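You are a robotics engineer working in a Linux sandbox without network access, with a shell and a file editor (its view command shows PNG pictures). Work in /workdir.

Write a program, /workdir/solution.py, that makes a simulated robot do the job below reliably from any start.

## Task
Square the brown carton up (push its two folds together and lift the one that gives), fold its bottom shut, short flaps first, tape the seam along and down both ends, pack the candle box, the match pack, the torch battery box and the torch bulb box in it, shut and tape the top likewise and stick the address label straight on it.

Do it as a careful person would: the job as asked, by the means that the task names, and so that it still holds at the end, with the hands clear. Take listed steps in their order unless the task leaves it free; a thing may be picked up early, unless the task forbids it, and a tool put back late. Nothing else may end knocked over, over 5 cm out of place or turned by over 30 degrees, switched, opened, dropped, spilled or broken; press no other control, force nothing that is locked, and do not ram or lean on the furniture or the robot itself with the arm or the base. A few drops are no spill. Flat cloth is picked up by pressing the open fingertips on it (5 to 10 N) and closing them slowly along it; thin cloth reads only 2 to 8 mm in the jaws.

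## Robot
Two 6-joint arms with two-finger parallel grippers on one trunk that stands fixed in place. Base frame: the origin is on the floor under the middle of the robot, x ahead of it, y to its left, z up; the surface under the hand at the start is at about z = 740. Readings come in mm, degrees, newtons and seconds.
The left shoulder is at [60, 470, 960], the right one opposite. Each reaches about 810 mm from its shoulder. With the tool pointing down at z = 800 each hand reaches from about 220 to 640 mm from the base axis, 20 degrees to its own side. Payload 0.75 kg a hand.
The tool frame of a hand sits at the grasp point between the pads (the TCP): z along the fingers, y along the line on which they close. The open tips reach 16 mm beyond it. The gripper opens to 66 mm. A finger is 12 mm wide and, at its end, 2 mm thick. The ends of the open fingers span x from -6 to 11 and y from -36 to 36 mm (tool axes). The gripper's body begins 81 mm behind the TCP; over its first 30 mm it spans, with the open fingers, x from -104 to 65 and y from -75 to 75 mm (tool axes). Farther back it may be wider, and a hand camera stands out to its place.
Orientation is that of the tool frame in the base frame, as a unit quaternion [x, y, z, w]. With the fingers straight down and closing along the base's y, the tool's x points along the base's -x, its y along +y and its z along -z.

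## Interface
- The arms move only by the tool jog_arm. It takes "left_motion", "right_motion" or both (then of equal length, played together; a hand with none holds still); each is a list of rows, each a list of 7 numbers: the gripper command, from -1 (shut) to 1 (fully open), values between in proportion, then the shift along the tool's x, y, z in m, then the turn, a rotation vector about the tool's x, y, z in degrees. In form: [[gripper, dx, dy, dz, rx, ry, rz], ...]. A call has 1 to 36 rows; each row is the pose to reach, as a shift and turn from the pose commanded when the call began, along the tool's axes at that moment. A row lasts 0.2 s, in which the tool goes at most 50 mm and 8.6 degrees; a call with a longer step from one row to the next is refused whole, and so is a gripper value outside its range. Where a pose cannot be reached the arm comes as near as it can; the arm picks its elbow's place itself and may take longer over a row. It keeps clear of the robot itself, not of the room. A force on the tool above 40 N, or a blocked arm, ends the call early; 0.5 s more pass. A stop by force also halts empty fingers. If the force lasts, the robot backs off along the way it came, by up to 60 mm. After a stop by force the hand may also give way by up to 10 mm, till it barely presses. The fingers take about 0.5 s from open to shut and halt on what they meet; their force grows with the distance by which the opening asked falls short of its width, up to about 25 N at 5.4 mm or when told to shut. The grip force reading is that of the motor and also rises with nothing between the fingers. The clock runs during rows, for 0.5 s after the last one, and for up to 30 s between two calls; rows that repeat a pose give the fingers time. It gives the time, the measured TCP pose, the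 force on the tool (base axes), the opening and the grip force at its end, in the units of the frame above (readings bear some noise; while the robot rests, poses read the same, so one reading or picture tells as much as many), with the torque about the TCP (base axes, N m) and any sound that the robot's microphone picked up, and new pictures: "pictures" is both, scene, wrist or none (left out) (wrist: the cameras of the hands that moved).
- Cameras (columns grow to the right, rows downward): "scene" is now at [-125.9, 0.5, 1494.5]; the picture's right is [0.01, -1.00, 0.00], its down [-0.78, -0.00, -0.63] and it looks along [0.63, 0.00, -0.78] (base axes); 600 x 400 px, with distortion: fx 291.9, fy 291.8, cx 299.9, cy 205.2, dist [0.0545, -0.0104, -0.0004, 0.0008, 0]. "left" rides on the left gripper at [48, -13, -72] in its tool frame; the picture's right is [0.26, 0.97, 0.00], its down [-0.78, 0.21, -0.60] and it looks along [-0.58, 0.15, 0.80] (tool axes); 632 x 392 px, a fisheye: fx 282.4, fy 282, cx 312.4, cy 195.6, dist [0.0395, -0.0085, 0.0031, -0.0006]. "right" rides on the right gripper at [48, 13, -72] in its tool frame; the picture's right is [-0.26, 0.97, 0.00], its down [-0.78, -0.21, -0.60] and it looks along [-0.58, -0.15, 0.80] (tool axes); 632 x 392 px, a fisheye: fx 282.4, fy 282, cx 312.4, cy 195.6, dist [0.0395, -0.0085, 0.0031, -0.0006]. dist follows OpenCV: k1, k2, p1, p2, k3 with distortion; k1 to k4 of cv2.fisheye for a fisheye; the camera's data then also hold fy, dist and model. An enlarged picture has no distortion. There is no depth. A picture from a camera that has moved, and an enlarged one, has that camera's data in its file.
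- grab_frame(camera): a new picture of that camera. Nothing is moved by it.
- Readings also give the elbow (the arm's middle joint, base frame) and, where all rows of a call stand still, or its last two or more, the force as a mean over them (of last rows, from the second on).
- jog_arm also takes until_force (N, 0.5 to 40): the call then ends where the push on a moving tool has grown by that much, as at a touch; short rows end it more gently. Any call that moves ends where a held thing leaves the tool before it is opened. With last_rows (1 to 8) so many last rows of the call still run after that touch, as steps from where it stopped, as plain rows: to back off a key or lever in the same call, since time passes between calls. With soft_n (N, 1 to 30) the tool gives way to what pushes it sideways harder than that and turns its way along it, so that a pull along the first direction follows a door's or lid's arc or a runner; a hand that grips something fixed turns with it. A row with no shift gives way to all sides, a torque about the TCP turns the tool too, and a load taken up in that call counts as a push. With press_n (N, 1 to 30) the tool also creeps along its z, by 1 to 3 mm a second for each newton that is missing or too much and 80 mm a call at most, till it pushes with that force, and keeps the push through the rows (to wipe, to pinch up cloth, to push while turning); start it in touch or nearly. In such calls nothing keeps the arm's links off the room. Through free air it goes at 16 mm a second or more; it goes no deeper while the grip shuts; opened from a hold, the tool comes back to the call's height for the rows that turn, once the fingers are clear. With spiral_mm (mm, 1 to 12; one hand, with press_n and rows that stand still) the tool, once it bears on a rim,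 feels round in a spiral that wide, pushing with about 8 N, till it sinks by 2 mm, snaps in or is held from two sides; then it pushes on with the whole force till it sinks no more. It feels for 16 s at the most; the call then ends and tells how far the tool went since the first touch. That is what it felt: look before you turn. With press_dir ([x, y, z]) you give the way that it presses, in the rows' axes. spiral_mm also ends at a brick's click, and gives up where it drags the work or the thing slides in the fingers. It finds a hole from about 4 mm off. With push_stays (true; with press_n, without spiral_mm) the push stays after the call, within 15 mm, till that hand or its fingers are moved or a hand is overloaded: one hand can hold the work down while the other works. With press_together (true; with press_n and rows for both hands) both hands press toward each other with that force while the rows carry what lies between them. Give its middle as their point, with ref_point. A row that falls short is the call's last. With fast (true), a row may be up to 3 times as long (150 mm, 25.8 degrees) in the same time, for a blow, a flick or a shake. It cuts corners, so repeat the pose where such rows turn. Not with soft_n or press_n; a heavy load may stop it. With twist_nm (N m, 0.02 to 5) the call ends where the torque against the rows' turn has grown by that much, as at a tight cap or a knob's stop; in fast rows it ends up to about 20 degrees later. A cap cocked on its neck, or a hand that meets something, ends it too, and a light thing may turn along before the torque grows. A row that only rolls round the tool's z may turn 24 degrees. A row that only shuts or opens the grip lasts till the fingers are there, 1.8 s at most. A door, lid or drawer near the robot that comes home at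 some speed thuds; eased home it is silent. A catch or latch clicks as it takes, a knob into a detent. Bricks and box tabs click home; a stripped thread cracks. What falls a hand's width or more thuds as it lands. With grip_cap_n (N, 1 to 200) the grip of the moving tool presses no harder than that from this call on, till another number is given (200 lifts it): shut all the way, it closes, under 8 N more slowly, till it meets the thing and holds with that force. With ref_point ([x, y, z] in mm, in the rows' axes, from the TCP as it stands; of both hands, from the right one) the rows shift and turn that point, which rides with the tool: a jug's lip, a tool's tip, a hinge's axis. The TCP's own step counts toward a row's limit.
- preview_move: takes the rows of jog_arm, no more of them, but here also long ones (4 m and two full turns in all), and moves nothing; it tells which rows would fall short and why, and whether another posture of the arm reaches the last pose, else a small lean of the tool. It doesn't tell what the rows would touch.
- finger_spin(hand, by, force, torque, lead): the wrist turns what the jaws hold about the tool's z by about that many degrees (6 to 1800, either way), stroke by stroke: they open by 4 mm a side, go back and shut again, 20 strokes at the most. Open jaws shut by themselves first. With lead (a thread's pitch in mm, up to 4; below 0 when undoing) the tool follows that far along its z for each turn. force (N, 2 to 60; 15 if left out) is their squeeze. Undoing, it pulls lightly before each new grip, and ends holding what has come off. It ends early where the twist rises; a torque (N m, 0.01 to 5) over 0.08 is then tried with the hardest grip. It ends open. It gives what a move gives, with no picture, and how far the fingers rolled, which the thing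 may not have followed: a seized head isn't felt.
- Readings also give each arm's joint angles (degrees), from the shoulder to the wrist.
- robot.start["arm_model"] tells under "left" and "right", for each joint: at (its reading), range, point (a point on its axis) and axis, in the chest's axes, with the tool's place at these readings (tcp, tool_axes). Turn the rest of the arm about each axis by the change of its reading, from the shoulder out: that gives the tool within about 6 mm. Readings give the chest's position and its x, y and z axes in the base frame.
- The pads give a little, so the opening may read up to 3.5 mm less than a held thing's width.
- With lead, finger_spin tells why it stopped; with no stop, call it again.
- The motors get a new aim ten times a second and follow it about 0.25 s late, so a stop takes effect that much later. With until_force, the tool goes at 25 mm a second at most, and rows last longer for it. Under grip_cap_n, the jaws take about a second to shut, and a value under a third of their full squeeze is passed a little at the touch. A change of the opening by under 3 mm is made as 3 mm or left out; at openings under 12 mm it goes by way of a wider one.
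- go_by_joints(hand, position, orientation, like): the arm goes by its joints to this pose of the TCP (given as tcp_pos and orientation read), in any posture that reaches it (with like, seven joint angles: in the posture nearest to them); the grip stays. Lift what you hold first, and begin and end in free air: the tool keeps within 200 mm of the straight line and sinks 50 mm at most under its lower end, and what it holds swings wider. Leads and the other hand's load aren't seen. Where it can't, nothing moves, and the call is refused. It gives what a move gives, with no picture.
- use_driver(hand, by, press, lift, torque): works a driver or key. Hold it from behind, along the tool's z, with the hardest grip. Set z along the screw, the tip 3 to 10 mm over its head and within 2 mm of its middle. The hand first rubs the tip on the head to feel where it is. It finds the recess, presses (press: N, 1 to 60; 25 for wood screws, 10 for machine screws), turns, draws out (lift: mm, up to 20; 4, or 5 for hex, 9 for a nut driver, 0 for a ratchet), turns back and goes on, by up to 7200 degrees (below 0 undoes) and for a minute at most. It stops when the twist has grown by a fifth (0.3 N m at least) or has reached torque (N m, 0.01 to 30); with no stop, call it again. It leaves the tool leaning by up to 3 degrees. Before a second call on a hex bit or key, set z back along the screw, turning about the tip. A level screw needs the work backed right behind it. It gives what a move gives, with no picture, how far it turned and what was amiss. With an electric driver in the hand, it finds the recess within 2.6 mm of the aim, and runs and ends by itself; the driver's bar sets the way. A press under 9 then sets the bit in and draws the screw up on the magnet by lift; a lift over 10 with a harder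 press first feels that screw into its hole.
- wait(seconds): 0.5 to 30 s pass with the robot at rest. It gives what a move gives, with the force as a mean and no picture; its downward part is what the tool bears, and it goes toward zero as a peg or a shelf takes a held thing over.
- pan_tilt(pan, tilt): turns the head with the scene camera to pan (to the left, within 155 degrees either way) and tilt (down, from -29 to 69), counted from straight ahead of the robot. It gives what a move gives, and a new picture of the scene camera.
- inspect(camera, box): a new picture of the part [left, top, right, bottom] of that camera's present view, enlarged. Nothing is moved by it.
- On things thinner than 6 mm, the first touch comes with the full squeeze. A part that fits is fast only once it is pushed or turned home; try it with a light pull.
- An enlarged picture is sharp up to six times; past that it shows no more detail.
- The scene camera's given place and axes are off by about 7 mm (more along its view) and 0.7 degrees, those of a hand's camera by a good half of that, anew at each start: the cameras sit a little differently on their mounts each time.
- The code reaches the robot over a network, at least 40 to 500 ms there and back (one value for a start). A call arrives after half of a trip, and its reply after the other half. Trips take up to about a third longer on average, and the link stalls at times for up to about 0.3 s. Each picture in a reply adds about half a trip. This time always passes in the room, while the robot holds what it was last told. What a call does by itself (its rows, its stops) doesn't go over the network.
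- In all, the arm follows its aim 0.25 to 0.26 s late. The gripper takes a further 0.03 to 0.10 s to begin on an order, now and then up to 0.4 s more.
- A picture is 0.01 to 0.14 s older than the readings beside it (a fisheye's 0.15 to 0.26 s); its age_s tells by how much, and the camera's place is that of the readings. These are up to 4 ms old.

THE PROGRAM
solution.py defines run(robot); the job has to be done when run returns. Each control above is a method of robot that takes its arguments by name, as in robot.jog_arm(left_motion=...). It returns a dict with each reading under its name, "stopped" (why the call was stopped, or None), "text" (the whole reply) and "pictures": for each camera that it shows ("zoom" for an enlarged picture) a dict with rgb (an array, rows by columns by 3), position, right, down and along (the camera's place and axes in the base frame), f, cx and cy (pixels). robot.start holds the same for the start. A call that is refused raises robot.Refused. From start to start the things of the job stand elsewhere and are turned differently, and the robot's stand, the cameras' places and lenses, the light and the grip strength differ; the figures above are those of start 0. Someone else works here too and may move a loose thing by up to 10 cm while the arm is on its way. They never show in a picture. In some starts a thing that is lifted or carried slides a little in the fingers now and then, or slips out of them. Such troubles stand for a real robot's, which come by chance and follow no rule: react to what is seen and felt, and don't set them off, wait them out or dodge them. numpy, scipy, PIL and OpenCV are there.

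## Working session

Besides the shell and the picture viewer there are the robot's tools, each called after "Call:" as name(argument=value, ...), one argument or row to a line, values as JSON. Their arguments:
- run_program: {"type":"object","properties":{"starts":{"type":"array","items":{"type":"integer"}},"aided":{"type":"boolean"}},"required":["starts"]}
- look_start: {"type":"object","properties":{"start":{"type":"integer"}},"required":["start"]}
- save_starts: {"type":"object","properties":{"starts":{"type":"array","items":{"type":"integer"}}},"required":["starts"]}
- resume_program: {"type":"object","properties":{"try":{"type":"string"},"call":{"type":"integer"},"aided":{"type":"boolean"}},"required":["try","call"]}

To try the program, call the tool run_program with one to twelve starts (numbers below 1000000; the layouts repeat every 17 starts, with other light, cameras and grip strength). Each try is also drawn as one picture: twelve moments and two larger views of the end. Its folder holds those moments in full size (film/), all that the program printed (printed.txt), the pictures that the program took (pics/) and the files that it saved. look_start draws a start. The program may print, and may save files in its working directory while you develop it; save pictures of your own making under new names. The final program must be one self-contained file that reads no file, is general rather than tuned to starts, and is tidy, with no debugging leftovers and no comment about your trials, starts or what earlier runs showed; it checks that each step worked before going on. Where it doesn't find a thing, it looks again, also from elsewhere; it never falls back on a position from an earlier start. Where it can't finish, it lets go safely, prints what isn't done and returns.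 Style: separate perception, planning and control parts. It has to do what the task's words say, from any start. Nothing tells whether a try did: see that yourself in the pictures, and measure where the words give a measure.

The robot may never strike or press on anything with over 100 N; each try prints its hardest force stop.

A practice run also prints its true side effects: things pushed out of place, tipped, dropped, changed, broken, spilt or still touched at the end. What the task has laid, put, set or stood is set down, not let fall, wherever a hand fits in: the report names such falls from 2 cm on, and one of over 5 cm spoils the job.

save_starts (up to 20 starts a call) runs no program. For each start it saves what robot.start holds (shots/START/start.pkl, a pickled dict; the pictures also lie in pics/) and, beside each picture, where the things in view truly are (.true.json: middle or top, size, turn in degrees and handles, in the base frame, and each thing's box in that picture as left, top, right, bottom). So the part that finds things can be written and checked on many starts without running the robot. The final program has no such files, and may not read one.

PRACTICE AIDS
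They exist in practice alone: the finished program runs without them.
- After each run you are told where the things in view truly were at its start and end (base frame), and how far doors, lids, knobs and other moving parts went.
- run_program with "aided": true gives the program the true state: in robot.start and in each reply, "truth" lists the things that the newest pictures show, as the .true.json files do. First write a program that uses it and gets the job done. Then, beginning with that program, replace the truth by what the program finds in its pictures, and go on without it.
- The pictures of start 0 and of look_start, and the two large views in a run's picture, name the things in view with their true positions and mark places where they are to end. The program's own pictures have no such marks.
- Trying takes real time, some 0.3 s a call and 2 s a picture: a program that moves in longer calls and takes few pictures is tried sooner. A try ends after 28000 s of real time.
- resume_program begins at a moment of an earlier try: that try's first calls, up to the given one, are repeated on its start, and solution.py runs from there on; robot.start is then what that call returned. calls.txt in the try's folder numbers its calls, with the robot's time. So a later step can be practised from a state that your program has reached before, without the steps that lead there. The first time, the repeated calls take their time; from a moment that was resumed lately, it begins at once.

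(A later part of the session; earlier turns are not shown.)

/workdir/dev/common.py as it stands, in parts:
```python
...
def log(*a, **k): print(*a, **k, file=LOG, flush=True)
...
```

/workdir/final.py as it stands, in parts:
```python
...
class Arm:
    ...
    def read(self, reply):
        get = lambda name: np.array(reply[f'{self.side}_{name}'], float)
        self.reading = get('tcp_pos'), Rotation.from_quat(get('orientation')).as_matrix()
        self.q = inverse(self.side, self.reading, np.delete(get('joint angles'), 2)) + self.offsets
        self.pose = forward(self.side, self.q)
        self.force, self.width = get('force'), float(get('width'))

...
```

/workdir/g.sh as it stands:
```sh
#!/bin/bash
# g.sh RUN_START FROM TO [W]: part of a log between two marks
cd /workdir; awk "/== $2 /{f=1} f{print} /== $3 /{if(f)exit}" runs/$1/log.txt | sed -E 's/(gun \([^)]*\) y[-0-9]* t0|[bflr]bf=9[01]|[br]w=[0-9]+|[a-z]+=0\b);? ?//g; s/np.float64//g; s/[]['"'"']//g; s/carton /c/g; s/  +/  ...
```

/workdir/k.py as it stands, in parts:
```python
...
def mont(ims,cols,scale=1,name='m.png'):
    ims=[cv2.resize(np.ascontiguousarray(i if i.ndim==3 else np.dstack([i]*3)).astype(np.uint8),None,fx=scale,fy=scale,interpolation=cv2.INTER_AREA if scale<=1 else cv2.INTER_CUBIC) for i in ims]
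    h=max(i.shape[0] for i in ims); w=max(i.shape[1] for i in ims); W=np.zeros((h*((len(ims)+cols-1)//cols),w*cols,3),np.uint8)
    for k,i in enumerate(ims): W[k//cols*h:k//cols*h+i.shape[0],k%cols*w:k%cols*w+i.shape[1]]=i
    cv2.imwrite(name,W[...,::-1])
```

```bash
cd /workdir && head -60 runs/108_start45/log.txt | sed -E 's/np.float64//g' | cut -c1-240; ls runs/108_start45 | head -20
```

```text
calibration 30 0.55 1.8 [-0.1  0.3  0.3 -0.9  8.   8.9] [-1.   0.1  0.5  2.7  1.5  1.1] [-0.7 -0.1  0.4  2.   1.6 -0.8]
   #41 see tape gun (452,-579,12) q0.66 0.05 | (462,-585,769) 13.0 t0
   #44 see address label (430,161,-94) q0.96 0.00 | (440,162,815) -94.0 t0
gun (452,-579,740) 12.375486186474717
   #48 see candle box (416,0,-1) q1.00 0.01 | (426,0,758) -2.0 t0
   #51 see torch bulb box (567,-55,-66) q0.99 0.05 | (577,-56,757) 115.0 t0
   #54 see match pack (303,135,-75) q0.98 0.01 | (312,136,755) 105.0 t0
   #57 see torch battery box (331,225,-104) q1.00 0.02 | (340,227,755) 75.0 t0
== surveyed @57
work [ 355. -190.  740.] [ 185.9 -974.4] [950.4 379.2]
   #59 see match pack (304,135,-75) q0.98 0.01 | (312,136,755) 105.0 t0
#63 took match pack l p(302,137,760) e(-1,1,-2) F(1,-3,4) w50.8
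#70 set l p(277,319,763) e(-3,0,-1) F(-2,1,4) w50.8
   #74 see candle box (416,0,-1) q1.00 0.01 | (426,0,758) -2.0 t0
#81 took candle box l p(415,2,766) e(-1,1,-2) F(-9,11,2) w49.6
#86 set l p(421,322,768) e(2,2,-1) F(1,0,2) w49.6
  settle right (-1,1,-8,4,-1,-3)
   #92 see torch bulb box (630,12,-65) q0.99 0.07 | (641,12,757) 116.0 t0
  settle left (-2,1,-13,5,6,-6)
   #96 see torch bulb box (630,12,-65) q0.98 0.05 | (641,12,757) 116.0 t0
      press 9 6.2 (638,15,773) (2,-3,8) (-10,8,8)
#108 lean 9 l p(630,21,785) e(0,0,0) F(-2,2,10) w0.0
   #111 see torch bulb box (630,12,-65) q1.00 0.05 | (641,12,757) 116.0 t0
   #113 see torch bulb box (630,12,-65) q1.00 0.07 | (641,12,757) 116.0 t0
      press 8 6.1 (639,15,773) (3,-2,7) (-10,8,7)
#125 lean 9 l p(632,21,785) e(1,-1,-1) F(-10,8,11) w0.0
   #128 see torch bulb box (630,12,-66) q1.00 0.05 | (641,12,757) 116.0 t0
   #130 see torch bulb box (630,12,-65) q1.00 0.05 | (641,12,757) 116.0 t0
      press 9 6.5 (639,13,773) (3,-4,9) (3,0,4)
#142 lean 9 l p(630,18,784) e(-1,-1,-1) F(-6,5,10) w0.0
   #145 see torch bulb box (631,12,-66) q1.00 0.04 | (641,11,757) 116.0 t0
  settle left (2,-5,10,-3,-9,1)
   #148 see torch bulb box (630,12,-65) q0.98 0.06 | (641,11,757) 116.0 t0
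      press 9 7.7 (639,14,773) (2,-3,9) (-5,3,7)
#160 lean 9 l p(630,20,785) e(0,0,-1) F(11,-9,8) w0.0
   #163 see torch bulb box (631,12,-66) q1.00 0.06 | (641,11,757) 116.0 t0
   #165 see torch bulb box (630,12,-65) q1.00 0.06 | (641,11,757) 116.0 t0
      press 10 6.2 (639,13,773) (2,-4,11) (-9,8,6)
#181 lean 9 l p(630,20,785) e(-1,0,0) F(-7,5,9) w0.0
   #184 see torch bulb box (630,12,-65) q1.00 0.04 | (641,11,757) 116.0 t0
  settle left (1,-6,10,-6,-9,6)
   #187 see torch bulb box (630,12,-65) q0.98 0.06 | (641,11,757) 116.0 t0
      press 9 7.5 (639,13,773) (2,-4,8) (-10,7,8)
#199 lean 9 l p(630,19,785) e(0,-1,0) F(-11,7,11) w0.0
   #202 see torch bulb box (630,12,-65) q1.00 0.07 | (641,11,757) 116.0 t0
  settle left (1,2,-9,-1,3,2)
   #205 see torch bulb box (630,12,-65) q0.98 0.06 | (641,11,757) 116.0 t0
      press 8 6.1 (638,15,773) (2,-2,7) (-8,8,6)
#216 lean 9 l p(630,22,785) e(0,0,0) F(-9,8,10) w0.0
   #219 see torch bulb box (631,12,-66) q1.00 0.04 | (641,11,757) 116.0 t0
   #221 see torch bulb box (630,12,-65) q1.00 0.06 | (641,11,757) 116.0 t0
      press 10 6.4 (641,13,773) (4,-4,11) (-5,5,6)
#234 lean 9 l p(632,18,785) e(-1,-1,-1) F(-10,8,10) w0.0
   #237 see torch bulb box (631,12,-65) q1.00 0.06 | (641,11,757) 116.0 t0
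  settle left (2,-7,15,-9,-12,10)
   #240 see torch bulb box (631,12,-65) q0.97 0.06 | (641,11,757) 116.0 t0
      press 9 7.3 (640,15,773) (4,-2,9) (-8,6,6)
#253 lean 9 l p(632,23,785) e(0,1,0) F(-10,8,10) w0.0
   #256 see torch bulb box (630,12,-65) q0.98 0.05 | (641,11,757) 116.0 t0
   #258 see torch bulb box (631,12,-65) q1.00 0.08 | (641,11,757) 116.0 t0
calls.txt
film
film.png
log.txt
pics
printed.txt
s0041.jpg
s0044.jpg
s0048.jpg
s0051.jpg
s0054.jpg
s0057.jpg
s0059.jpg
s0074.jpg
s0092.jpg
s0096.jpg
s0111.jpg
s0113.jpg
s0128.jpg
s0130.jpg
```

```bash
cd /workdir && ./g.sh 108_start47 clear_work_place xx 200 | head -50; ls runs/108_start47 | head -20
```

```text
== clear_work_place @135
 #138 see c(397,-270,-89,4,0) q0.92 0.01 | c(390,-270,742) y-90 t0; lw=2; 
 #139 see c(397,-270,-89,4,0) q0.93 0.01 | c(390,-270,742) y-90 t0; lw=2; 
 #141 see c(397,-270,-89,4,0) q0.91 0.01 | c(390,-270,742) y-90 t0; lw=2; 
 press 3 1.7 (402,-485,754) (1,0,2) (-3,0,14)
#148 lean 8 r p(400,-485,770) e(0,0,0) F(0,-1,14) w0.0
#149 dragged 215 (-33,42,0) r p(365,-443,771) e(0,-3,0) F(7,-1,-1) w0.0
 #151 see c(403,-236,-99,4,0) q0.90 0.01 | c(396,-237,742) y-100 t0; lw=2; 
 #153 see c(403,-236,-99,4,0) q0.89 0.01 | c(396,-237,742) y-100 t0; lw=2
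 press 3 3.3 (414,-175,756) (1,2,4) (-5,-4,12)
#160 lean 8 r p(413,-176,772) e(0,0,0) F(-2,-2,11) w0.0
#161 dragged -60 (-46,9,0) r p(366,-171,772) e(3,-4,0) F(8,4,-1) w0.0
 #163 see c(369,-230,-90,4,0) q0.88 0.01 | c(362,-230,742) y-91 t0; lw=2
 #166 see c(369,-230,-90,4,0) q0.93 0.01 | c(362,-230,742) y-91 t0; lw=2; 
 press 4 6.4 (369,-107,745) (1,-1,7) (-9,13,9)
#174 lean 5 l p(372,-97,757) e(0,0,0) F(2,-2,6) w0.0
down 369.4 -106.9 744.6 371.3 -516. 748.8
#175 push l p(372,-97,757) e(0,0,0) F(-4,7,9) w0.0 | r p(375,-474,778) e(2,-9,0) F(7,-8,-6) w65.9
267.3 1.5 9.5
#176 more l p(378,-93,757) e(6,4,0) F(-3,9,9) w0.0 | r p(376,-468,805) e(2,-17,0) F(6,-13,-6) w65.9
261.9 1.8 37.3
 #177 see c(374,-221,-90,6,2) q0.96 0.01 | c(367,-220,750) y-91 t4; lw=2; 
#178 more l p(383,-89,757) e(12,7,0) F(-3,10,10) w0.0 | r p(376,-464,807) e(3,-21,0) F(7,-15,-4) w65.9
258.2 2.3 39.1
 #179 see c(378,-217,-91,6,3) q0.94 0.01 | c(371,-216,750) y-92 t4; lw=2
#180 more l p(387,-88,757) e(15,9,0) F(-4,11,12) w0.0 | r p(377,-462,810) e(4,-25,0) F(8,-17,-4) w65.9
255.7 3. 41.8
 #181 see c(381,-215,-91,6,3) q0.95 0.01 | c(374,-214,751) y-93 t5; lw=2
#182 more l p(390,-85,757) e(18,12,0) F(-2,12,12) w0.0 | r p(378,-459,811) e(4,-29,0) F(7,-20,-4) w65.9
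252.9 3.7 43.5
 #183 see c(383,-212,-91,6,3) q0.95 0.01 | c(376,-211,752) y-93 t5; lw=2
#184 more l p(390,-85,757) e(18,12,0) F(-2,11,13) w0.0 | r p(380,-458,814) e(6,-36,0) F(6,-24,-2) w66.2
252.5 5.2 45.7
 #185 see c(384,-212,-91,6,3) q0.94 0.01 | c(377,-211,752) y-93 t5; lw=2
#186 more l p(392,-84,757) e(20,13,0) F(-2,13,13) w0.0 | r p(381,-457,816) e(7,-41,1) F(6,-27,-1) w66.2
251.1 6.4 48.8
 #187 see c(385,-210,-91,6,4) q0.93 0.01 | c(378,-210,753) y-93 t6; lw=2
#188 more l p(395,-81,757) e(23,15,0) F(-2,15,14) w0.0 | r p(382,-454,818) e(8,-45,1) F(5,-28,0) w66.2
248.2 7.4 50.6
 #189 see c(388,-208,-91,6,4) q0.94 0.01 | c(381,-207,754) y-93 t6; lw=2
 #194 see c(370,-216,-93,4,0) q0.92 0.01 | c(364,-216,742) y-95 t0; lw=2; 
 #195 see c(370,-216,-93,4,0) q0.92 0.01 | c(364,-216,742) y-95 t0; lw=2; 
 #198 see c(370,-216,-93,4,0) q0.93 0.01 | c(364,-216,742) y-95 t0; lw=2
 press 3 4.9 (379,-93,745) (1,-1,4) (-9,13,11)
#207 lean 5 l p(382,-84,757) e(0,0,0) F(-9,11,9) w0.0
down 379. -93.3 744.5 352.5 -500.9 748.4
#208 push l p(385,-82,757) e(3,1,0) F(-8,11,9) w0.0 | r p(361,-458,778) e(2,-8,0) F(7,-8,-5) w65.9
265.9 1.9 9.6
#209 more l p(386,-81,757) e(4,3,0) F(-6,12,13) w0.0 | r p(361,-455,805) e(1,-19,0) F(2,-12,-6) w65.9
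263. 1.7 37.4
calls.txt
film
film.png
log.txt
pics
printed.txt
s0041.jpg
s0044.jpg
s0048.jpg
s0051.jpg
s0054.jpg
s0057.jpg
s0059.jpg
s0073.jpg
s0086.jpg
s0093.jpg
s0095.jpg
s0108.jpg
s0110.jpg
s0123.jpg
```

```bash
cd /workdir && sed -n 100,114p runs/108_start45/calls.txt | cut -c1-420; echo; sed -n 168,192p runs/108_start47/calls.txt | cut -c1-260
```

```text
100 183.6 s jog_arm
101 184.4 s jog_arm
102 185.3 s jog_arm
103 186.2 s jog_arm
104 187.1 s jog_arm
105 188.0 s jog_arm
106 188.9 s jog_arm
107 189.8 s jog_arm
108 190.7 s jog_arm
109 192.6 s jog_arm
110 194.5 s jog_arm
111 194.7 s inspect
112 199.6 s jog_arm
113 199.7 s inspect
114 200.8 s jog_arm

168 309.6 s jog_arm
169 310.4 s jog_arm
170 311.2 s jog_arm
171 312.1 s jog_arm
172 312.9 s jog_arm
173 313.7 s jog_arm
174 314.5 s jog_arm
175 316.4 s jog_arm
176 318.6 s jog_arm
177 318.7 s inspect
178 319.9 s jog_arm
179 320.1 s inspect
180 321.2 s jog_arm
181 321.4 s inspect
182 322.5 s jog_arm
183 322.6 s inspect
184 323.8 s jog_arm
185 323.9 s inspect
186 325.1 s jog_arm
187 325.2 s inspect
188 326.4 s jog_arm
189 326.6 s inspect
190 327.9 s jog_arm
191 329.2 s jog_arm
192 333.8 s jog_arm
```

```bash
cd /workdir && ./g.sh 108_start47 clear_work_place xx 200 | sed -n 50,110p | grep -v "^[0-9]" | cut -c1-150; cat k.py | head -40; ls runs/108_start47/pics | head -5; ls runs/108_start47/pics | wc -l
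```

```text
 #210 see c(374,-208,-94,6,2) q0.92 0.01 | c(367,-207,750) y-95 t4; lw=2
#211 more l p(390,-78,757) e(8,5,0) F(-7,13,14) w0.0 | r p(363,-452,807) e(2,-23,0) F(4,-18,-4) w65.9
 #212 see c(377,-205,-94,6,2) q0.91 0.01 | c(370,-204,751) y-95 t4; lw=2
#213 more l p(394,-75,757) e(12,8,0) F(-5,12,15) w0.0 | r p(365,-448,810) e(4,-26,0) F(3,-18,-4) w66.2
 #214 see c(380,-201,-94,6,3) q0.92 0.01 | c(374,-200,751) y-96 t5; lw=2; 
#215 more l p(399,-72,757) e(17,12,0) F(-5,14,15) w0.0 | r p(367,-444,811) e(5,-29,0) F(4,-21,-3) w66.2
 #216 see c(385,-197,-95,7,3) q0.91 0.01 | c(378,-197,752) y-96 t5; lw=2; 
#217 more l p(403,-69,757) e(21,14,0) F(-5,16,16) w0.0 | r p(368,-441,814) e(6,-33,1) F(3,-22,-3) w66.2
 #218 see c(388,-195,-95,7,3) q0.91 0.01 | c(381,-194,753) y-97 t5; lw=2; 
#219 more l p(408,-66,757) e(26,18,0) F(-3,16,16) w0.0 | r p(369,-437,815) e(7,-36,0) F(0,-25,-3) w66.2
 #220 see c(392,-191,-96,7,3) q0.91 0.01 | c(385,-191,753) y-97 t5; lw=2; 
#221 more l p(414,-62,757) e(32,22,0) F(-3,18,16) w0.0 | r p(369,-433,817) e(6,-38,-1) F(-4,-26,-4) w66.2
 #222 see c(396,-187,-97,6,4) q0.92 0.01 | c(389,-187,754) y-98 t6; lw=2; 
 #227 see c(381,-198,-97,4,0) q0.92 0.01 | c(374,-199,742) y-98 t0; 
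 #228 see c(381,-198,-97,4,0) q0.91 0.01 | c(374,-199,742) y-98 t0; 
 #230 see c(381,-198,-97,4,0) q0.91 0.01 | c(374,-199,742) y-98 t0; lw=2
 press 3 4.7 (389,-140,756) (1,-2,4) (-5,-5,14)
#237 lean 8 r p(388,-141,772) e(0,0,0) F(-1,0,10) w0.0
#238 dragged -60 (-21,-6,0) r p(364,-150,772) e(1,-2,0) F(7,7,-1) w0.0
 #240 see c(362,-206,-92,4,0) q0.89 0.01 | c(355,-206,742) y-94 t0; lw=2
 #243 see c(362,-206,-92,4,0) q0.92 0.01 | c(355,-206,742) y-94 t0; lw=2
 press 4 4.5 (369,-84,744) (2,-2,6) (-8,12,12)
#252 lean 5 l p(372,-75,757) e(0,0,0) F(-3,6,11) w0.0
down 369.2 -84.3 744.3 349.5 -491.5 749.5
#253 push l p(372,-74,757) e(0,0,0) F(-4,5,12) w0.0 | r p(359,-451,778) e(3,-10,0) F(6,-9,-4) w65.9
#254 more l p(374,-73,757) e(2,1,0) F(-4,9,12) w0.0 | r p(361,-448,805) e(5,-21,0) F(5,-15,-6) w65.9
 #255 see c(364,-200,-92,6,2) q0.88 0.01 | c(358,-199,750) y-94 t4; lw=2
#256 more l p(378,-70,757) e(7,4,0) F(-4,10,13) w0.0 | r p(361,-445,808) e(5,-25,0) F(4,-18,-4) w65.9
 #257 see c(368,-197,-93,6,2) q0.92 0.01 | c(361,-196,751) y-94 t4; lw=2
#258 more l p(384,-66,757) e(12,8,0) F(-7,16,15) w0.0 | r p(362,-440,810) e(6,-27,0) F(4,-19,-4) w66.2
 #259 see c(372,-192,-93,6,3) q0.92 0.01 | c(365,-192,751) y-95 t5; lw=2
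#260 more l p(386,-65,757) e(14,10,0) F(-7,18,16) w0.0 | r p(364,-438,812) e(7,-32,0) F(2,-22,-3) w66.2
 #261 see c(373,-191,-93,6,3) q0.91 0.01 | c(367,-190,752) y-95 t5; lw=2
#262 more l p(390,-62,757) e(18,13,0) F(-6,19,16) w0.0 | r p(364,-435,813) e(7,-36,-1) F(0,-25,-3) w66.2
 #263 see c(377,-188,-94,6,3) q0.91 0.01 | c(370,-187,752) y-95 t5; lw=2
#264 more l p(395,-58,757) e(23,16,0) F(-5,20,18) w0.0 | r p(365,-431,815) e(7,-39,-1) F(-1,-26,-2) w66.2
 #265 see c(380,-184,-95,6,3) q0.92 0.01 | c(374,-183,753) y-96 t5; lw=2
#266 more l p(396,-57,757) e(25,17,0) F(-6,20,17) w0.0 | r p(367,-429,817) e(10,-44,0) F(-3,-29,-2) w66.2
 #267 see c(382,-183,-94,6,4) q0.92 0.01 | c(376,-182,754) y-96 t6; lw=2
 #272 see c(367,-192,-95,4,0) q0.93 0.01 | c(360,-192,742) y-97 t0; 
 #273 see c(367,-192,-95,4,0) q0.93 0.01 | c(360,-192,742) y-97 t0; 
 #276 see c(367,-192,-95,4,0) q0.91 0.01 | c(360,-192,742) y-97 t0; lw=2
 press 5 7.6 (381,-71,745) (2,-2,8) (-10,13,14)
#284 lean 5 l p(384,-61,757) e(0,0,0) F(-8,10,10) w0.0
down 380.8 -70.8 744.5 339.4 -477.5 748.1
#285 push l p(389,-58,757) e(5,3,0) F(-8,8,8) w0.0 | r p(349,-433,777) e(1,-7,0) F(6,-6,-6) w65.9
import glob
for f in sorted(glob.glob('/workdir/src/*.py')): exec(open(f).read())
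np.set_printoptions(precision=1, suppress=True, linewidth=200)
def ok(side,pose,flip=False):
    q=postures(side,pose)[flip]; d=np.linalg.norm(pose[0]-HAND*pose[1][:,2]-SHOULDER[side])
    return round(min(margin(q),(598-d))), q.round().astype(int)
import pickle
def mont(ims,cols,scale=1,name='m.png'):
    ims=[cv2.resize(np.ascontiguousarray(i if i.ndim==3 else np.dstack([i]*3)).astype(np.uint8),None,fx=scale,fy=scale,interpolation=cv2.INTER_AREA if scale<=1 else cv2.INTER_CUBIC) for i in ims]
    h=max(i.shape[0] for i in ims); w=max(i.shape[1] for i in ims); W=np.zeros((h*((len(ims)+cols-1)//cols),w*cols,3),np.uint8)
    for k,i in enumerate(ims): W[k//cols*h:k//cols*h+i.shape[0],k%cols*w:k%cols*w+i.shape[1]]=i
    cv2.imwrite(name,W[...,::-1])
000_left.json
000_left.png
000_right.json
000_right.png
000_scene.json
390
```

```bash
cd /workdir && cat > t30.py <<'E'
import glob,re
rows=[]
for d in sorted(glob.glob('runs/1*_start*')+glob.glob('runs/09[5-9]_start*')):
    try: L=open(d+'/log.txt').read().split('\n')
    except: continue
    out=[];cur=None
    for i,l in enumerate(L):
        if re.match(r'#\d+ push l',l): cur=[l]; out.append(cur)
        elif re.match(r'#\d+ more l',l) and cur is not None: cur.append(l); cur.append(L[i+2] if 'see' in L[i+2] else '')
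    for c in out[:2]:
        m=[x for x in c if ' more ' in x]
        if not m: continue
        s=c[-1]
        print(d[5:],len(m),re.sub(r'#\d+ more |w[\d.]+','',m[-1]),re.findall(r'\(([-\d,]+)\) q',s),re.findall(r' t(\d+)',s)[:1],re.findall(r'lw=\d+',s))
E
python3 t30.py | cut -c1-200
```

```text
099_start10 1 l p(358,-98,750) e(0,0,0) F(-10,18,14)  | r p(380,-471,805) e(3,-23,-1) F(4,-14,-6)  ['360,-225,-87,13,-1'] ['0'] ['lw=12']
099_start11 2 l p(331,-105,749) e(1,0,0) F(-7,15,14)  | r p(374,-473,809) e(5,-26,2) F(9,-17,-2)  ['343,-232,-83,13,-1'] ['0'] ['lw=13']
099_start2 2 l p(360,-93,753) e(8,4,0) F(-3,9,12)  | r p(381,-465,808) e(4,-22,1) F(7,-15,-3)  ['360,-220,-87,14,-1'] ['0'] ['lw=12']
100_start10 2 l p(367,-72,750) e(0,0,0) F(-5,9,10)  | r p(385,-444,809) e(5,-27,1) F(6,-16,-4)  ['369,-198,-87,13,-1'] ['0'] ['lw=13']
100_start11 2 l p(311,-84,749) e(0,0,0) F(-3,4,8)  | r p(410,-443,809) e(7,-27,2) F(11,-13,-3)  ['342,-208,-74,13,-1'] ['0'] ['lw=13']
100_start2 1 l p(349,-73,754) e(0,0,0) F(-5,9,11)  | r p(392,-442,806) e(4,-21,1) F(9,-12,-5)  ['358,-199,-83,12,0'] ['0'] ['lw=11']
100_start7 4 l p(362,-86,753) e(13,8,0) F(-1,8,13)  | r p(354,-457,811) e(7,-29,-1) F(6,-18,-3)  ['357,-211,-92,15,0'] ['0'] ['lw=14']
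101_start0 2 l p(360,-96,753) e(0,0,0) F(-3,7,11)  | r p(419,-462,810) e(5,-25,2) F(9,-14,-3)  ['376,-221,-81,15,-1'] ['0'] ['lw=13']
101_start10 1 l p(366,-72,750) e(0,0,0) F(-6,10,12)  | r p(383,-445,806) e(4,-20,0) F(6,-13,-5)  ['366,-199,-88,13,-1'] ['0'] ['lw=12']
101_start11 2 l p(311,-86,749) e(0,0,0) F(-2,5,8)  | r p(401,-445,810) e(6,-25,2) F(10,-13,-4)  ['339,-209,-76,13,-1'] ['0'] ['lw=13']
101_start2 1 l p(352,-73,753) e(0,0,0) F(-7,12,10)  | r p(391,-443,808) e(6,-22,2) F(6,-12,-6)  ['361,-200,-84,13,0'] ['0'] ['lw=12']
101_start4 1 l p(346,-103,755) e(0,0,0) F(-7,14,12)  | r p(422,-469,808) e(2,-22,2) F(7,-10,-4)  ['368,-227,-78,9,1'] ['2'] ['lw=6']
101_start7 1 l p(357,-95,753) e(8,3,0) F(-6,11,11)  | r p(348,-468,807) e(2,-17,1) F(6,-13,-5)  ['348,-221,-91,12,0'] ['1'] ['lw=10']
101_start8 2 l p(353,-74,751) e(0,0,0) F(-7,12,13)  | r p(412,-441,810) e(6,-25,3) F(8,-14,-4)  ['369,-201,-81,15,-1'] ['0'] ['lw=13']
102_start10 2 l p(357,-50,750) e(0,0,0) F(-7,12,14)  | r p(384,-421,809) e(5,-26,1) F(3,-15,-4)  ['362,-176,-86,14,-1'] ['0'] ['lw=13']
102_start11 2 l p(383,-67,749) e(10,6,0) F(-4,10,11)  | r p(373,-438,808) e(4,-20,1) F(7,-13,-4)  ['374,-193,-91,13,-1'] ['0'] ['lw=12']
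102_start12 1 l p(355,-72,754) e(7,4,0) F(-4,9,12)  | r p(343,-446,805) e(2,-18,-1) F(1,-13,-6)  ['348,-199,-92,13,0'] ['0'] ['lw=11']
102_start13 1 l p(367,-93,757) e(10,7,-1) F(2,1,7)  | r p(353,-467,807) e(3,-15,2) F(6,-12,-6)  ['356,-221,-92,10,1'] ['1'] ['lw=8']
102_start5 3 l p(390,-75,755) e(16,9,0) F(-3,12,12)  | r p(367,-447,809) e(3,-25,-1) F(5,-17,-2)  ['379,-201,-93,15,-1'] ['0'] ['lw=13']
102_start7 1 l p(342,-101,754) e(0,0,0) F(-6,12,14)  | r p(354,-474,806) e(4,-21,1) F(8,-16,-4)  ['340,-228,-88,14,-1'] ['0'] ['lw=11']
102_start9 5 l p(395,-86,755) e(17,10,0) F(-5,18,16)  | r p(383,-456,814) e(6,-36,1) F(4,-25,-1)  ['389,-210,-93,17,0'] ['0'] ['lw=15']
104_start17 3 l p(383,-91,751) e(8,5,0) F(-3,9,12)  | r p(389,-463,812) e(6,-30,2) F(5,-18,-1)  ['381,-218,-89,15,-1'] ['0'] ['lw=13']
104_start19 1 l p(366,-71,752) e(6,3,0) F(-4,10,12)  | r p(363,-444,806) e(3,-19,0) F(4,-12,-5)  ['359,-199,-91,15,-1'] ['0'] ['lw=12']
104_start20 1 l p(380,-94,752) e(1,1,0) F(-1,4,9)  | r p(378,-468,806) e(2,-19,1) F(5,-11,-6)  ['376,-222,-90,12,0'] ['0'] ['lw=12']
104_start21 3 l p(348,-105,755) e(0,0,0) F(-8,16,12)  | r p(422,-467,812) e(6,-33,3) F(10,-18,-2)  ['371,-229,-78,16,-1'] ['0'] ['lw=14']
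104_start23 1 l p(353,-75,752) e(0,0,0) F(-2,7,9)  | r p(425,-441,806) e(4,-22,1) F(9,-11,-5)  ['373,-199,-78,12,0'] ['0'] ['lw=12']
104_start30 6 l p(385,-90,757) e(14,8,0) F(-4,14,14)  | r p(386,-462,816) e(10,-45,1) F(7,-28,-2)  ['383,-217,-89,6,4'] ['6'] ['lw=2']
104_start30 6 l p(378,-79,757) e(14,9,0) F(-6,16,15)  | r p(381,-451,817) e(10,-45,2) F(7,-28,-1)  ['376,-205,-89,6,4'] ['6'] ['lw=2']
104_start32 1 l p(376,-71,755) e(0,0,0) F(-7,11,11)  | r p(367,-443,804) e(3,-20,-1) F(1,-14,-5)  ['368,-197,-92,13,-1'] ['0'] ['lw=11']
104_start33 2 l p(348,-28,753) e(0,0,0) F(-6,10,12)  | r p(420,-393,808) e(9,-27,0) F(9,-12,-4)  ['367,-152,-79,14,-1'] ['0'] ['lw=13']
105_start17 1 l p(371,-97,752) e(0,0,0) F(-7,12,11)  | r p(376,-470,805) e(2,-20,0) F(5,-12,-5)  ['367,-224,-89,14,-1'] ['0'] ['lw=12']
105_start18 1 l p(378,-95,750) e(0,1,0) F(-6,11,10)  | r p(370,-468,805) e(1,-21,0) F(6,-14,-5)  ['371,-222,-92,13,-1'] ['0'] ['lw=12']
105_start19 1 l p(371,-73,752) e(7,3,0) F(-5,9,11)  | r p(358,-447,805) e(3,-21,0) F(4,-12,-5)  ['360,-200,-92,13,-1'] ['0'] ['lw=12']
105_start23 2 l p(356,-72,753) e(0,0,-1) F(-4,6,6)  | r p(425,-438,810) e(7,-25,2) F(11,-13,-4)  ['373,-197,-79,13,0'] ['0'] ['lw=12']
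105_start24 1 l p(342,-105,754) e(0,0,0) F(0,4,10)  | r p(353,-478,806) e(2,-22,1) F(5,-16,-4)  ['341,-231,-89,14,-1'] ['0'] ['lw=12']
105_start25 3 l p(362,-80,753) e(2,2,0) F(-6,12,13)  | r p(408,-448,813) e(7,-29,3) F(9,-16,-1)  ['372,-208,-82,16,-1'] ['0'] ['lw=14']
105_start26 2 l p(381,-91,754) e(6,4,0) F(-5,11,12)  | r p(393,-463,809) e(3,-22,1) F(7,-14,-3)  ['382,-218,-88,15,-1'] ['0'] ['lw=12']
105_start27 2 l p(362,-50,752) e(2,1,0) F(-5,10,11)  | r p(386,-421,807) e(5,-26,-1) F(3,-16,-4)  ['365,-176,-87,14,-1'] ['0'] ['lw=12']
105_start29 7 l p(397,-59,765) e(27,17,2) F(0,11,18)  | r p(344,-410,816) e(5,-24,-2) F(-3,-18,-5)  ['376,-162,-98,4,4'] ['6'] ['lw=2']
105_start29 2 l p(369,-65,755) e(20,11,0) F(0,11,11)  | r p(328,-437,810) e(4,-17,2) F(6,-16,-3)  ['352,-191,-97,14,0'] ['0'] ['lw=13']
105_start30 1 l p(377,-99,755) e(0,1,-1) F(-7,10,8)  | r p(379,-473,805) e(2,-21,0) F(6,-14,-6)  ['372,-227,-89,14,-1'] ['0'] ['lw=11']
106_start18 1 l p(382,-83,750) e(1,0,0) F(-10,16,12)  | r p(366,-456,806) e(3,-21,0) F(6,-14,-5)  ['372,-210,-93,13,-1'] ['0'] ['lw=12']
106_start19 1 l p(370,-69,752) e(9,5,0) F(-5,11,11)  | r p(359,-443,806) e(3,-18,1) F(4,-12,-5)  ['360,-197,-92,13,-1'] ['0'] ['lw=12']
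108_start44 1 l p(363,-50,752) e(3,1,0) F(-3,9,12)  | r p(384,-424,804) e(3,-21,-1) F(5,-12,-7)  ['365,-177,-87,11,0'] ['1'] ['lw=10']
108_start46 3 l p(382,-64,760) e(18,12,-1) F(0,9,13)  | r p(338,-436,809) e(4,-24,-1) F(1,-19,-3)  ['361,-191,-97,15,-1'] ['0'] ['lw=13']
108_start47 7 l p(395,-81,757) e(23,15,0) F(-2,15,14)  | r p(382,-454,818) e(8,-45,1) F(5,-28,0)  ['388,-208,-91,6,4'] ['6'] ['lw=2']
108_start47 7 l p(414,-62,757) e(32,22,0) F(-3,18,16)  | r p(369,-433,817) e(6,-38,-1) F(-4,-26,-4)  ['396,-187,-97,6,4'] ['6'] ['lw=2']
108_start50 2 l p(352,-26,752) e(1,0,0) F(-4,10,12)  | r p(413,-393,810) e(7,-25,3) F(10,-11,-2)  ['369,-151,-80,14,-1'] ['0'] ['lw=13']
108_start52 2 l p(383,-93,751) e(1,1,0) F(-4,8,10)  | r p(372,-465,810) e(5,-26,2) F(7,-18,-3)  ['375,-220,-92,14,-1'] ['0'] ['lw=13']
108_start53 1 l p(365,-74,752) e(5,2,0) F(-6,13,12)  | r p(363,-447,807) e(4,-22,1) F(6,-15,-6)  ['359,-201,-90,14,-1'] ['0'] ['lw=12']
108_start58 1 l p(344,-99,755) e(0,0,0) F(-5,11,11)  | r p(357,-470,807) e(3,-19,2) F(5,-12,-4)  ['343,-225,-89,14,-1'] ['0'] ['lw=12']
108_start59 2 l p(355,-75,752) e(0,0,0) F(-7,11,12)  | r p(407,-443,808) e(6,-27,1) F(9,-14,-3)  ['368,-202,-82,14,-1'] ['0'] ['lw=13']
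```

```bash
cd /workdir && python3 - <<'E'
from k import *
ims=[cv2.imread(f'runs/108_start47/s0{n}.jpg')[...,::-1] for n in (166,177,183,189)]
print([i.shape for i in ims])
mont(ims,2,1)
E
```

```text
[(396, 600, 3), (396, 600, 3), (396, 600, 3), (396, 600, 3)]
```

View /workdir/m.png

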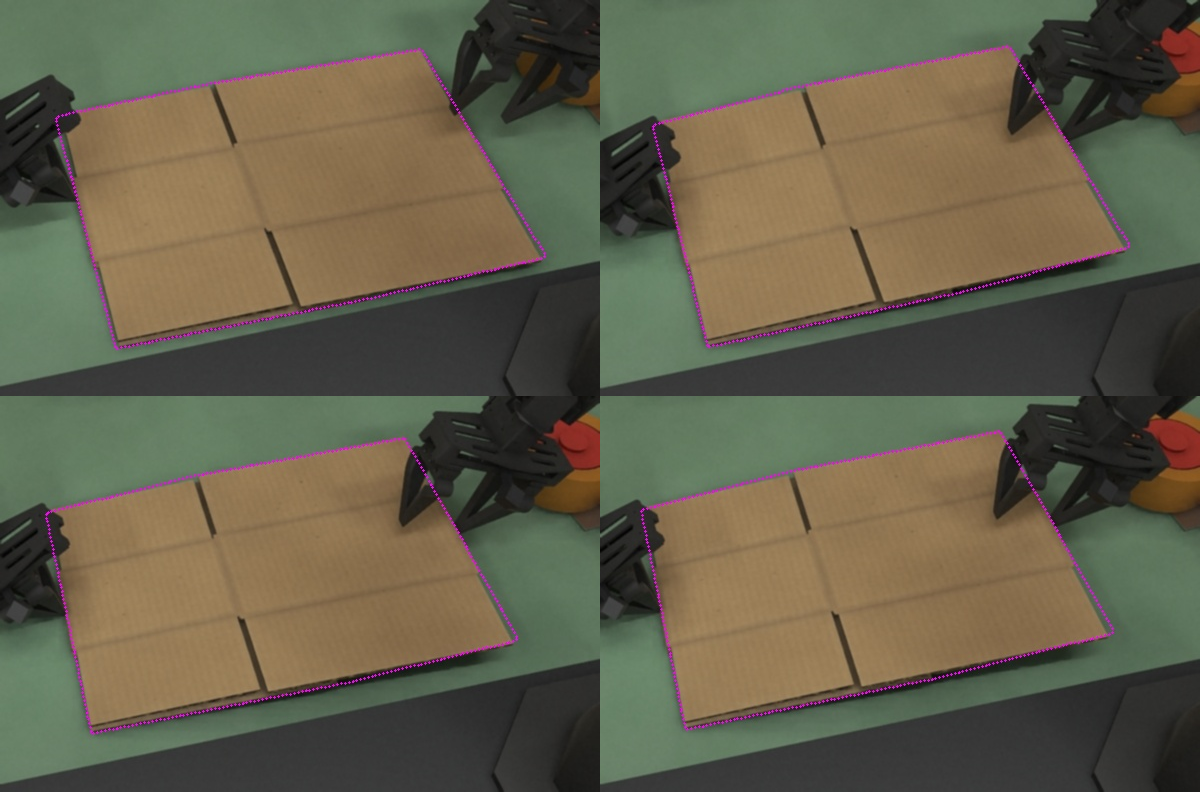

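```bash
cd /workdir && cat src/30_things.py && cat t8.py | head -50
```

```text
# -------------------------------------------------------------------- things

TABLE = 740.
FLAP = 80.                          # from a flap's crease to its edge
HALF_LONG, HALF_WIDE = 117., 82.    # from the carton's middle to the creases of its short and long flaps
BOTTOM_UP, UPRIGHT = 182., 103.     # height of the upper long creases when it stands on its flaps or its bottom
WALLS = {'left': (-1, 0), 'right': (1, 0), 'near': (0, -1), 'far': (0, 1)}
SPRUNG_BACK = 32.                   # the angle of a long flap that has been shut and let go
TUBE = 262.                         # length of the squared carton with its flaps


class Frame:
    """A place on the table with a turn: s runs along e1, t along e2, which a carton's skew turns towards e1."""

    def __init__(self, centre, yaw, skew=0.):
        self.centre, self.yaw, self.skew = vec(centre[0], centre[1], TABLE), yaw, skew
        self.e1, self.e2 = heading(yaw), heading(yaw + 90 - skew)

    def at(self, s, t, height=0):
        return self.centre + s * self.e1 + t * self.e2 + height * Z

    def local(self, point):
        d = point - self.centre
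        return vec(d @ self.e1, d @ self.e2, d[2])

    def crease(self, side, height):
        """For a standing carton: the middle of a wall's upper crease, and the ways out of and along that wall."""
        s, t = WALLS[side]
        along = self.e2 if s else self.e1
        out = np.cross(along, Z) * (s - t)
        return self.at(s * HALF_LONG, t * HALF_WIDE, height - 4 * abs(s)), out, along

    def is_near(self, other, mm, degrees):
        return np.linalg.norm(self.centre - other.centre) < mm and abs(wrap(self.yaw - other.yaw)) < degrees

    def towards(self, other, share):
        return Frame(self.centre + (other.centre - self.centre) * share, self.yaw + (other.yaw - self.yaw) * share)


def on_flap(hinge, out, angle, radius, off=0):
    """A point beside a flap that is folded inward from upright by an angle; off counts from its outer face."""
    return hinge + radius * (Z * cos(angle) - out * sin(angle)) + off * (out * cos(angle) + Z * sin(angle))


LABEL = 76, 114, 75                 # its sides, and how high it lies on the feeder
BOXES = {'candle box': (50, 115, 36), 'torch bulb box': (40, 70, 34),
         'match pack': (52, 74, 30), 'torch battery box': (54, 60, 31)}


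ROLLER = 12.            # radius of the tape gun's roller
# The gun's axes run from its handle to its roller, towards its blade and, as it lies, up.
ROLLER_ON_GUN = vec(141.5, -50.5, 29)       # from the table under the gun's middle
TAPE_ROLL = np.array([(54 * cos(a) - 103.5, 54 * sin(a) + 59, w) for a in range(0, 360, 15) for w in (-25, 25)])
TAPE_BAND = np.array([(u, v, w) for u, v in ((-110, 5), (0, -12), (9, -9), (12, 0), (9, 9), (0, 12)) for w in (-25, 25)])
GUN_HANDLE = np.array(list(product((-295, -161), (21, 43), (-16, 16))), float)


class GunHold:
    """How the gun sits in the right jaws: their place along and across its handle, and the fingers' lean."""

    def __init__(self, along=-180, across=-3, lean=42):
        self.values, self.place, self.axes = (along, across, lean), vec(along, 32, across), tilt(0, lean, 180)
        self.roller = -self.axes.T @ self.place     # in the tool's axes

    def hand(self, roller, gun_axes):
        return roller + gun_axes @ self.place, gun_axes @ self.axes

    def on_table(self, gun):
        return self.hand(gun.at(*ROLLER_ON_GUN), rot(Z, gun.yaw))


class Block:
    """An upright cuboid on the table: its frame and its size along e1, e2 and up."""

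    def __init__(self, frame, size):
        self.frame, self.size = frame, vec(*size)

    def distance(self, points):
        """How far the nearest of these points is outside it."""
        d = points - self.frame.centre
        return np.max([abs(d @ self.frame.e1) - self.size[0] / 2, abs(d @ self.frame.e2) - self.size[1] / 2,
                       d[:, 2] - self.size[2]], axis=0).min()

    def corners(self, base=0):
        return np.array([self.frame.at(s * self.size[0], t * self.size[1], height)
                         for s, t, height in product((-.5, .5), (-.5, .5), (base, self.size[2]))])

    def outline(self):
        return np.array([self.frame.at(s * self.size[0], t * self.size[1])
                         for s in np.linspace(-.5, .5, 5) for t in np.linspace(-.5, .5, 5)])

    def gap(self, other):
        return min(self.distance(other.outline()), other.distance(self.outline()))


BASE_PLATE = Block(Frame((-135, 0), 0), (600, 1600, 93))

exec(open('k.py').read())
import time,sys,pickle
rng=np.random.default_rng(int(sys.argv[1]) if len(sys.argv)>1 else 0)
S=pickle.load(open('sites.pkl','rb'))
def nm(k): return k.split()[-2][:4]
def aside(site,names,o):
    k=next((k for k in names if site.plan_clearing(k)),None)
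    if k is None:
        k=next((k for k in names if k not in site.at_relay() and site.plan_drag(k)),None)
        if k is None: o.append('STUCK %s'%[(nm(k),site.boxes[k].frame.centre[:2].round(),round(site.boxes[k].frame.yaw)) for k in names]); return False
        sd,ln,sh=site.plan_drag(k); site.boxes[k].frame.centre+=sh; o.append('DRAG %s %s%s'%(nm(k),sd[0]+str(ln),sh[:2].round())); return True
    g,pl=site.plan_clearing(k); site.boxes[k]=Block(pl,BOXES[k]); o.append('%s:%s%d/%d/%d>%d,%d'%(nm(k),g.side[0],g.lean,g.turn,g.cant,*pl.centre[:2])); return True
import os
def someone(site,k,o):
    for _ in range(50):
        b=site.boxes[k]; nb=Block(Frame(b.frame.centre+heading(rng.uniform(0,360))*rng.uniform(50,100),b.frame.yaw),b.size)
        if site.on_table(nb.corners(),5) and all(nb.gap(x)>8 for x in site.blocks(k)): site.boxes[k]=nb; o.append('MOVED %s%s'%(nm(k),nb.frame.centre[:2].round())); return
M=os.environ.get('M','')
for n in ([int(a) for a in sys.argv[2:]] or range(17)):
    table,T=S[n]; L=T['address label']; F=Frame(L['centre'],L['yaw']); t0=time.time()
    site=Site(np.float32(table),Block(Frame(F.at(0,14),F.yaw),(122,146,76)))
    for k in BOXES:
        if k in T: site.boxes[k]=Block(Frame(T[k]['centre']+rng.normal(0,2,3),T[k]['yaw']),BOXES[k])
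    o=['e%d n%d'%(site.edge,len(site.boxes))]
    if M=='1': someone(site,rng.choice(list(BOXES)),o)
    for _ in range(12):
        names=sorted(site.in_the_way(),key=lambda k:-site.boxes[k].frame.centre[1])
        if not names or not aside(site,names,o): break
    else: o.append('ENDLESS')
    mk=rng.choice(list(BOXES)); mi=rng.integers(2); o.append('|'); site.carton=Frame(site.work.centre+rng.normal(0,5,3),site.work.yaw+rng.normal(0,2))
    for k in sorted(PACKING,key=lambda k:(k not in LOWER_LAYER,k not in site.at_relay())):
        if k not in site.boxes: continue
        for _ in range(7):
            if M=='2' and k==mk and _==mi: someone(site,k,o)
            if site.plan_packing(k): break
            p=site.plan_relay(k)
            if p: site.boxes[k]=Block(Frame(p[1].centre+rng.normal(0,2,3),p[1].yaw),BOXES[k]); o.append(nm(k))
            elif not aside(site,[k],o): break
        else: o.append('NORIGHT')
        del site.boxes[k]
    print(n,' '.join(o),'%.0fs'%(time.time()-t0),flush=True)
```

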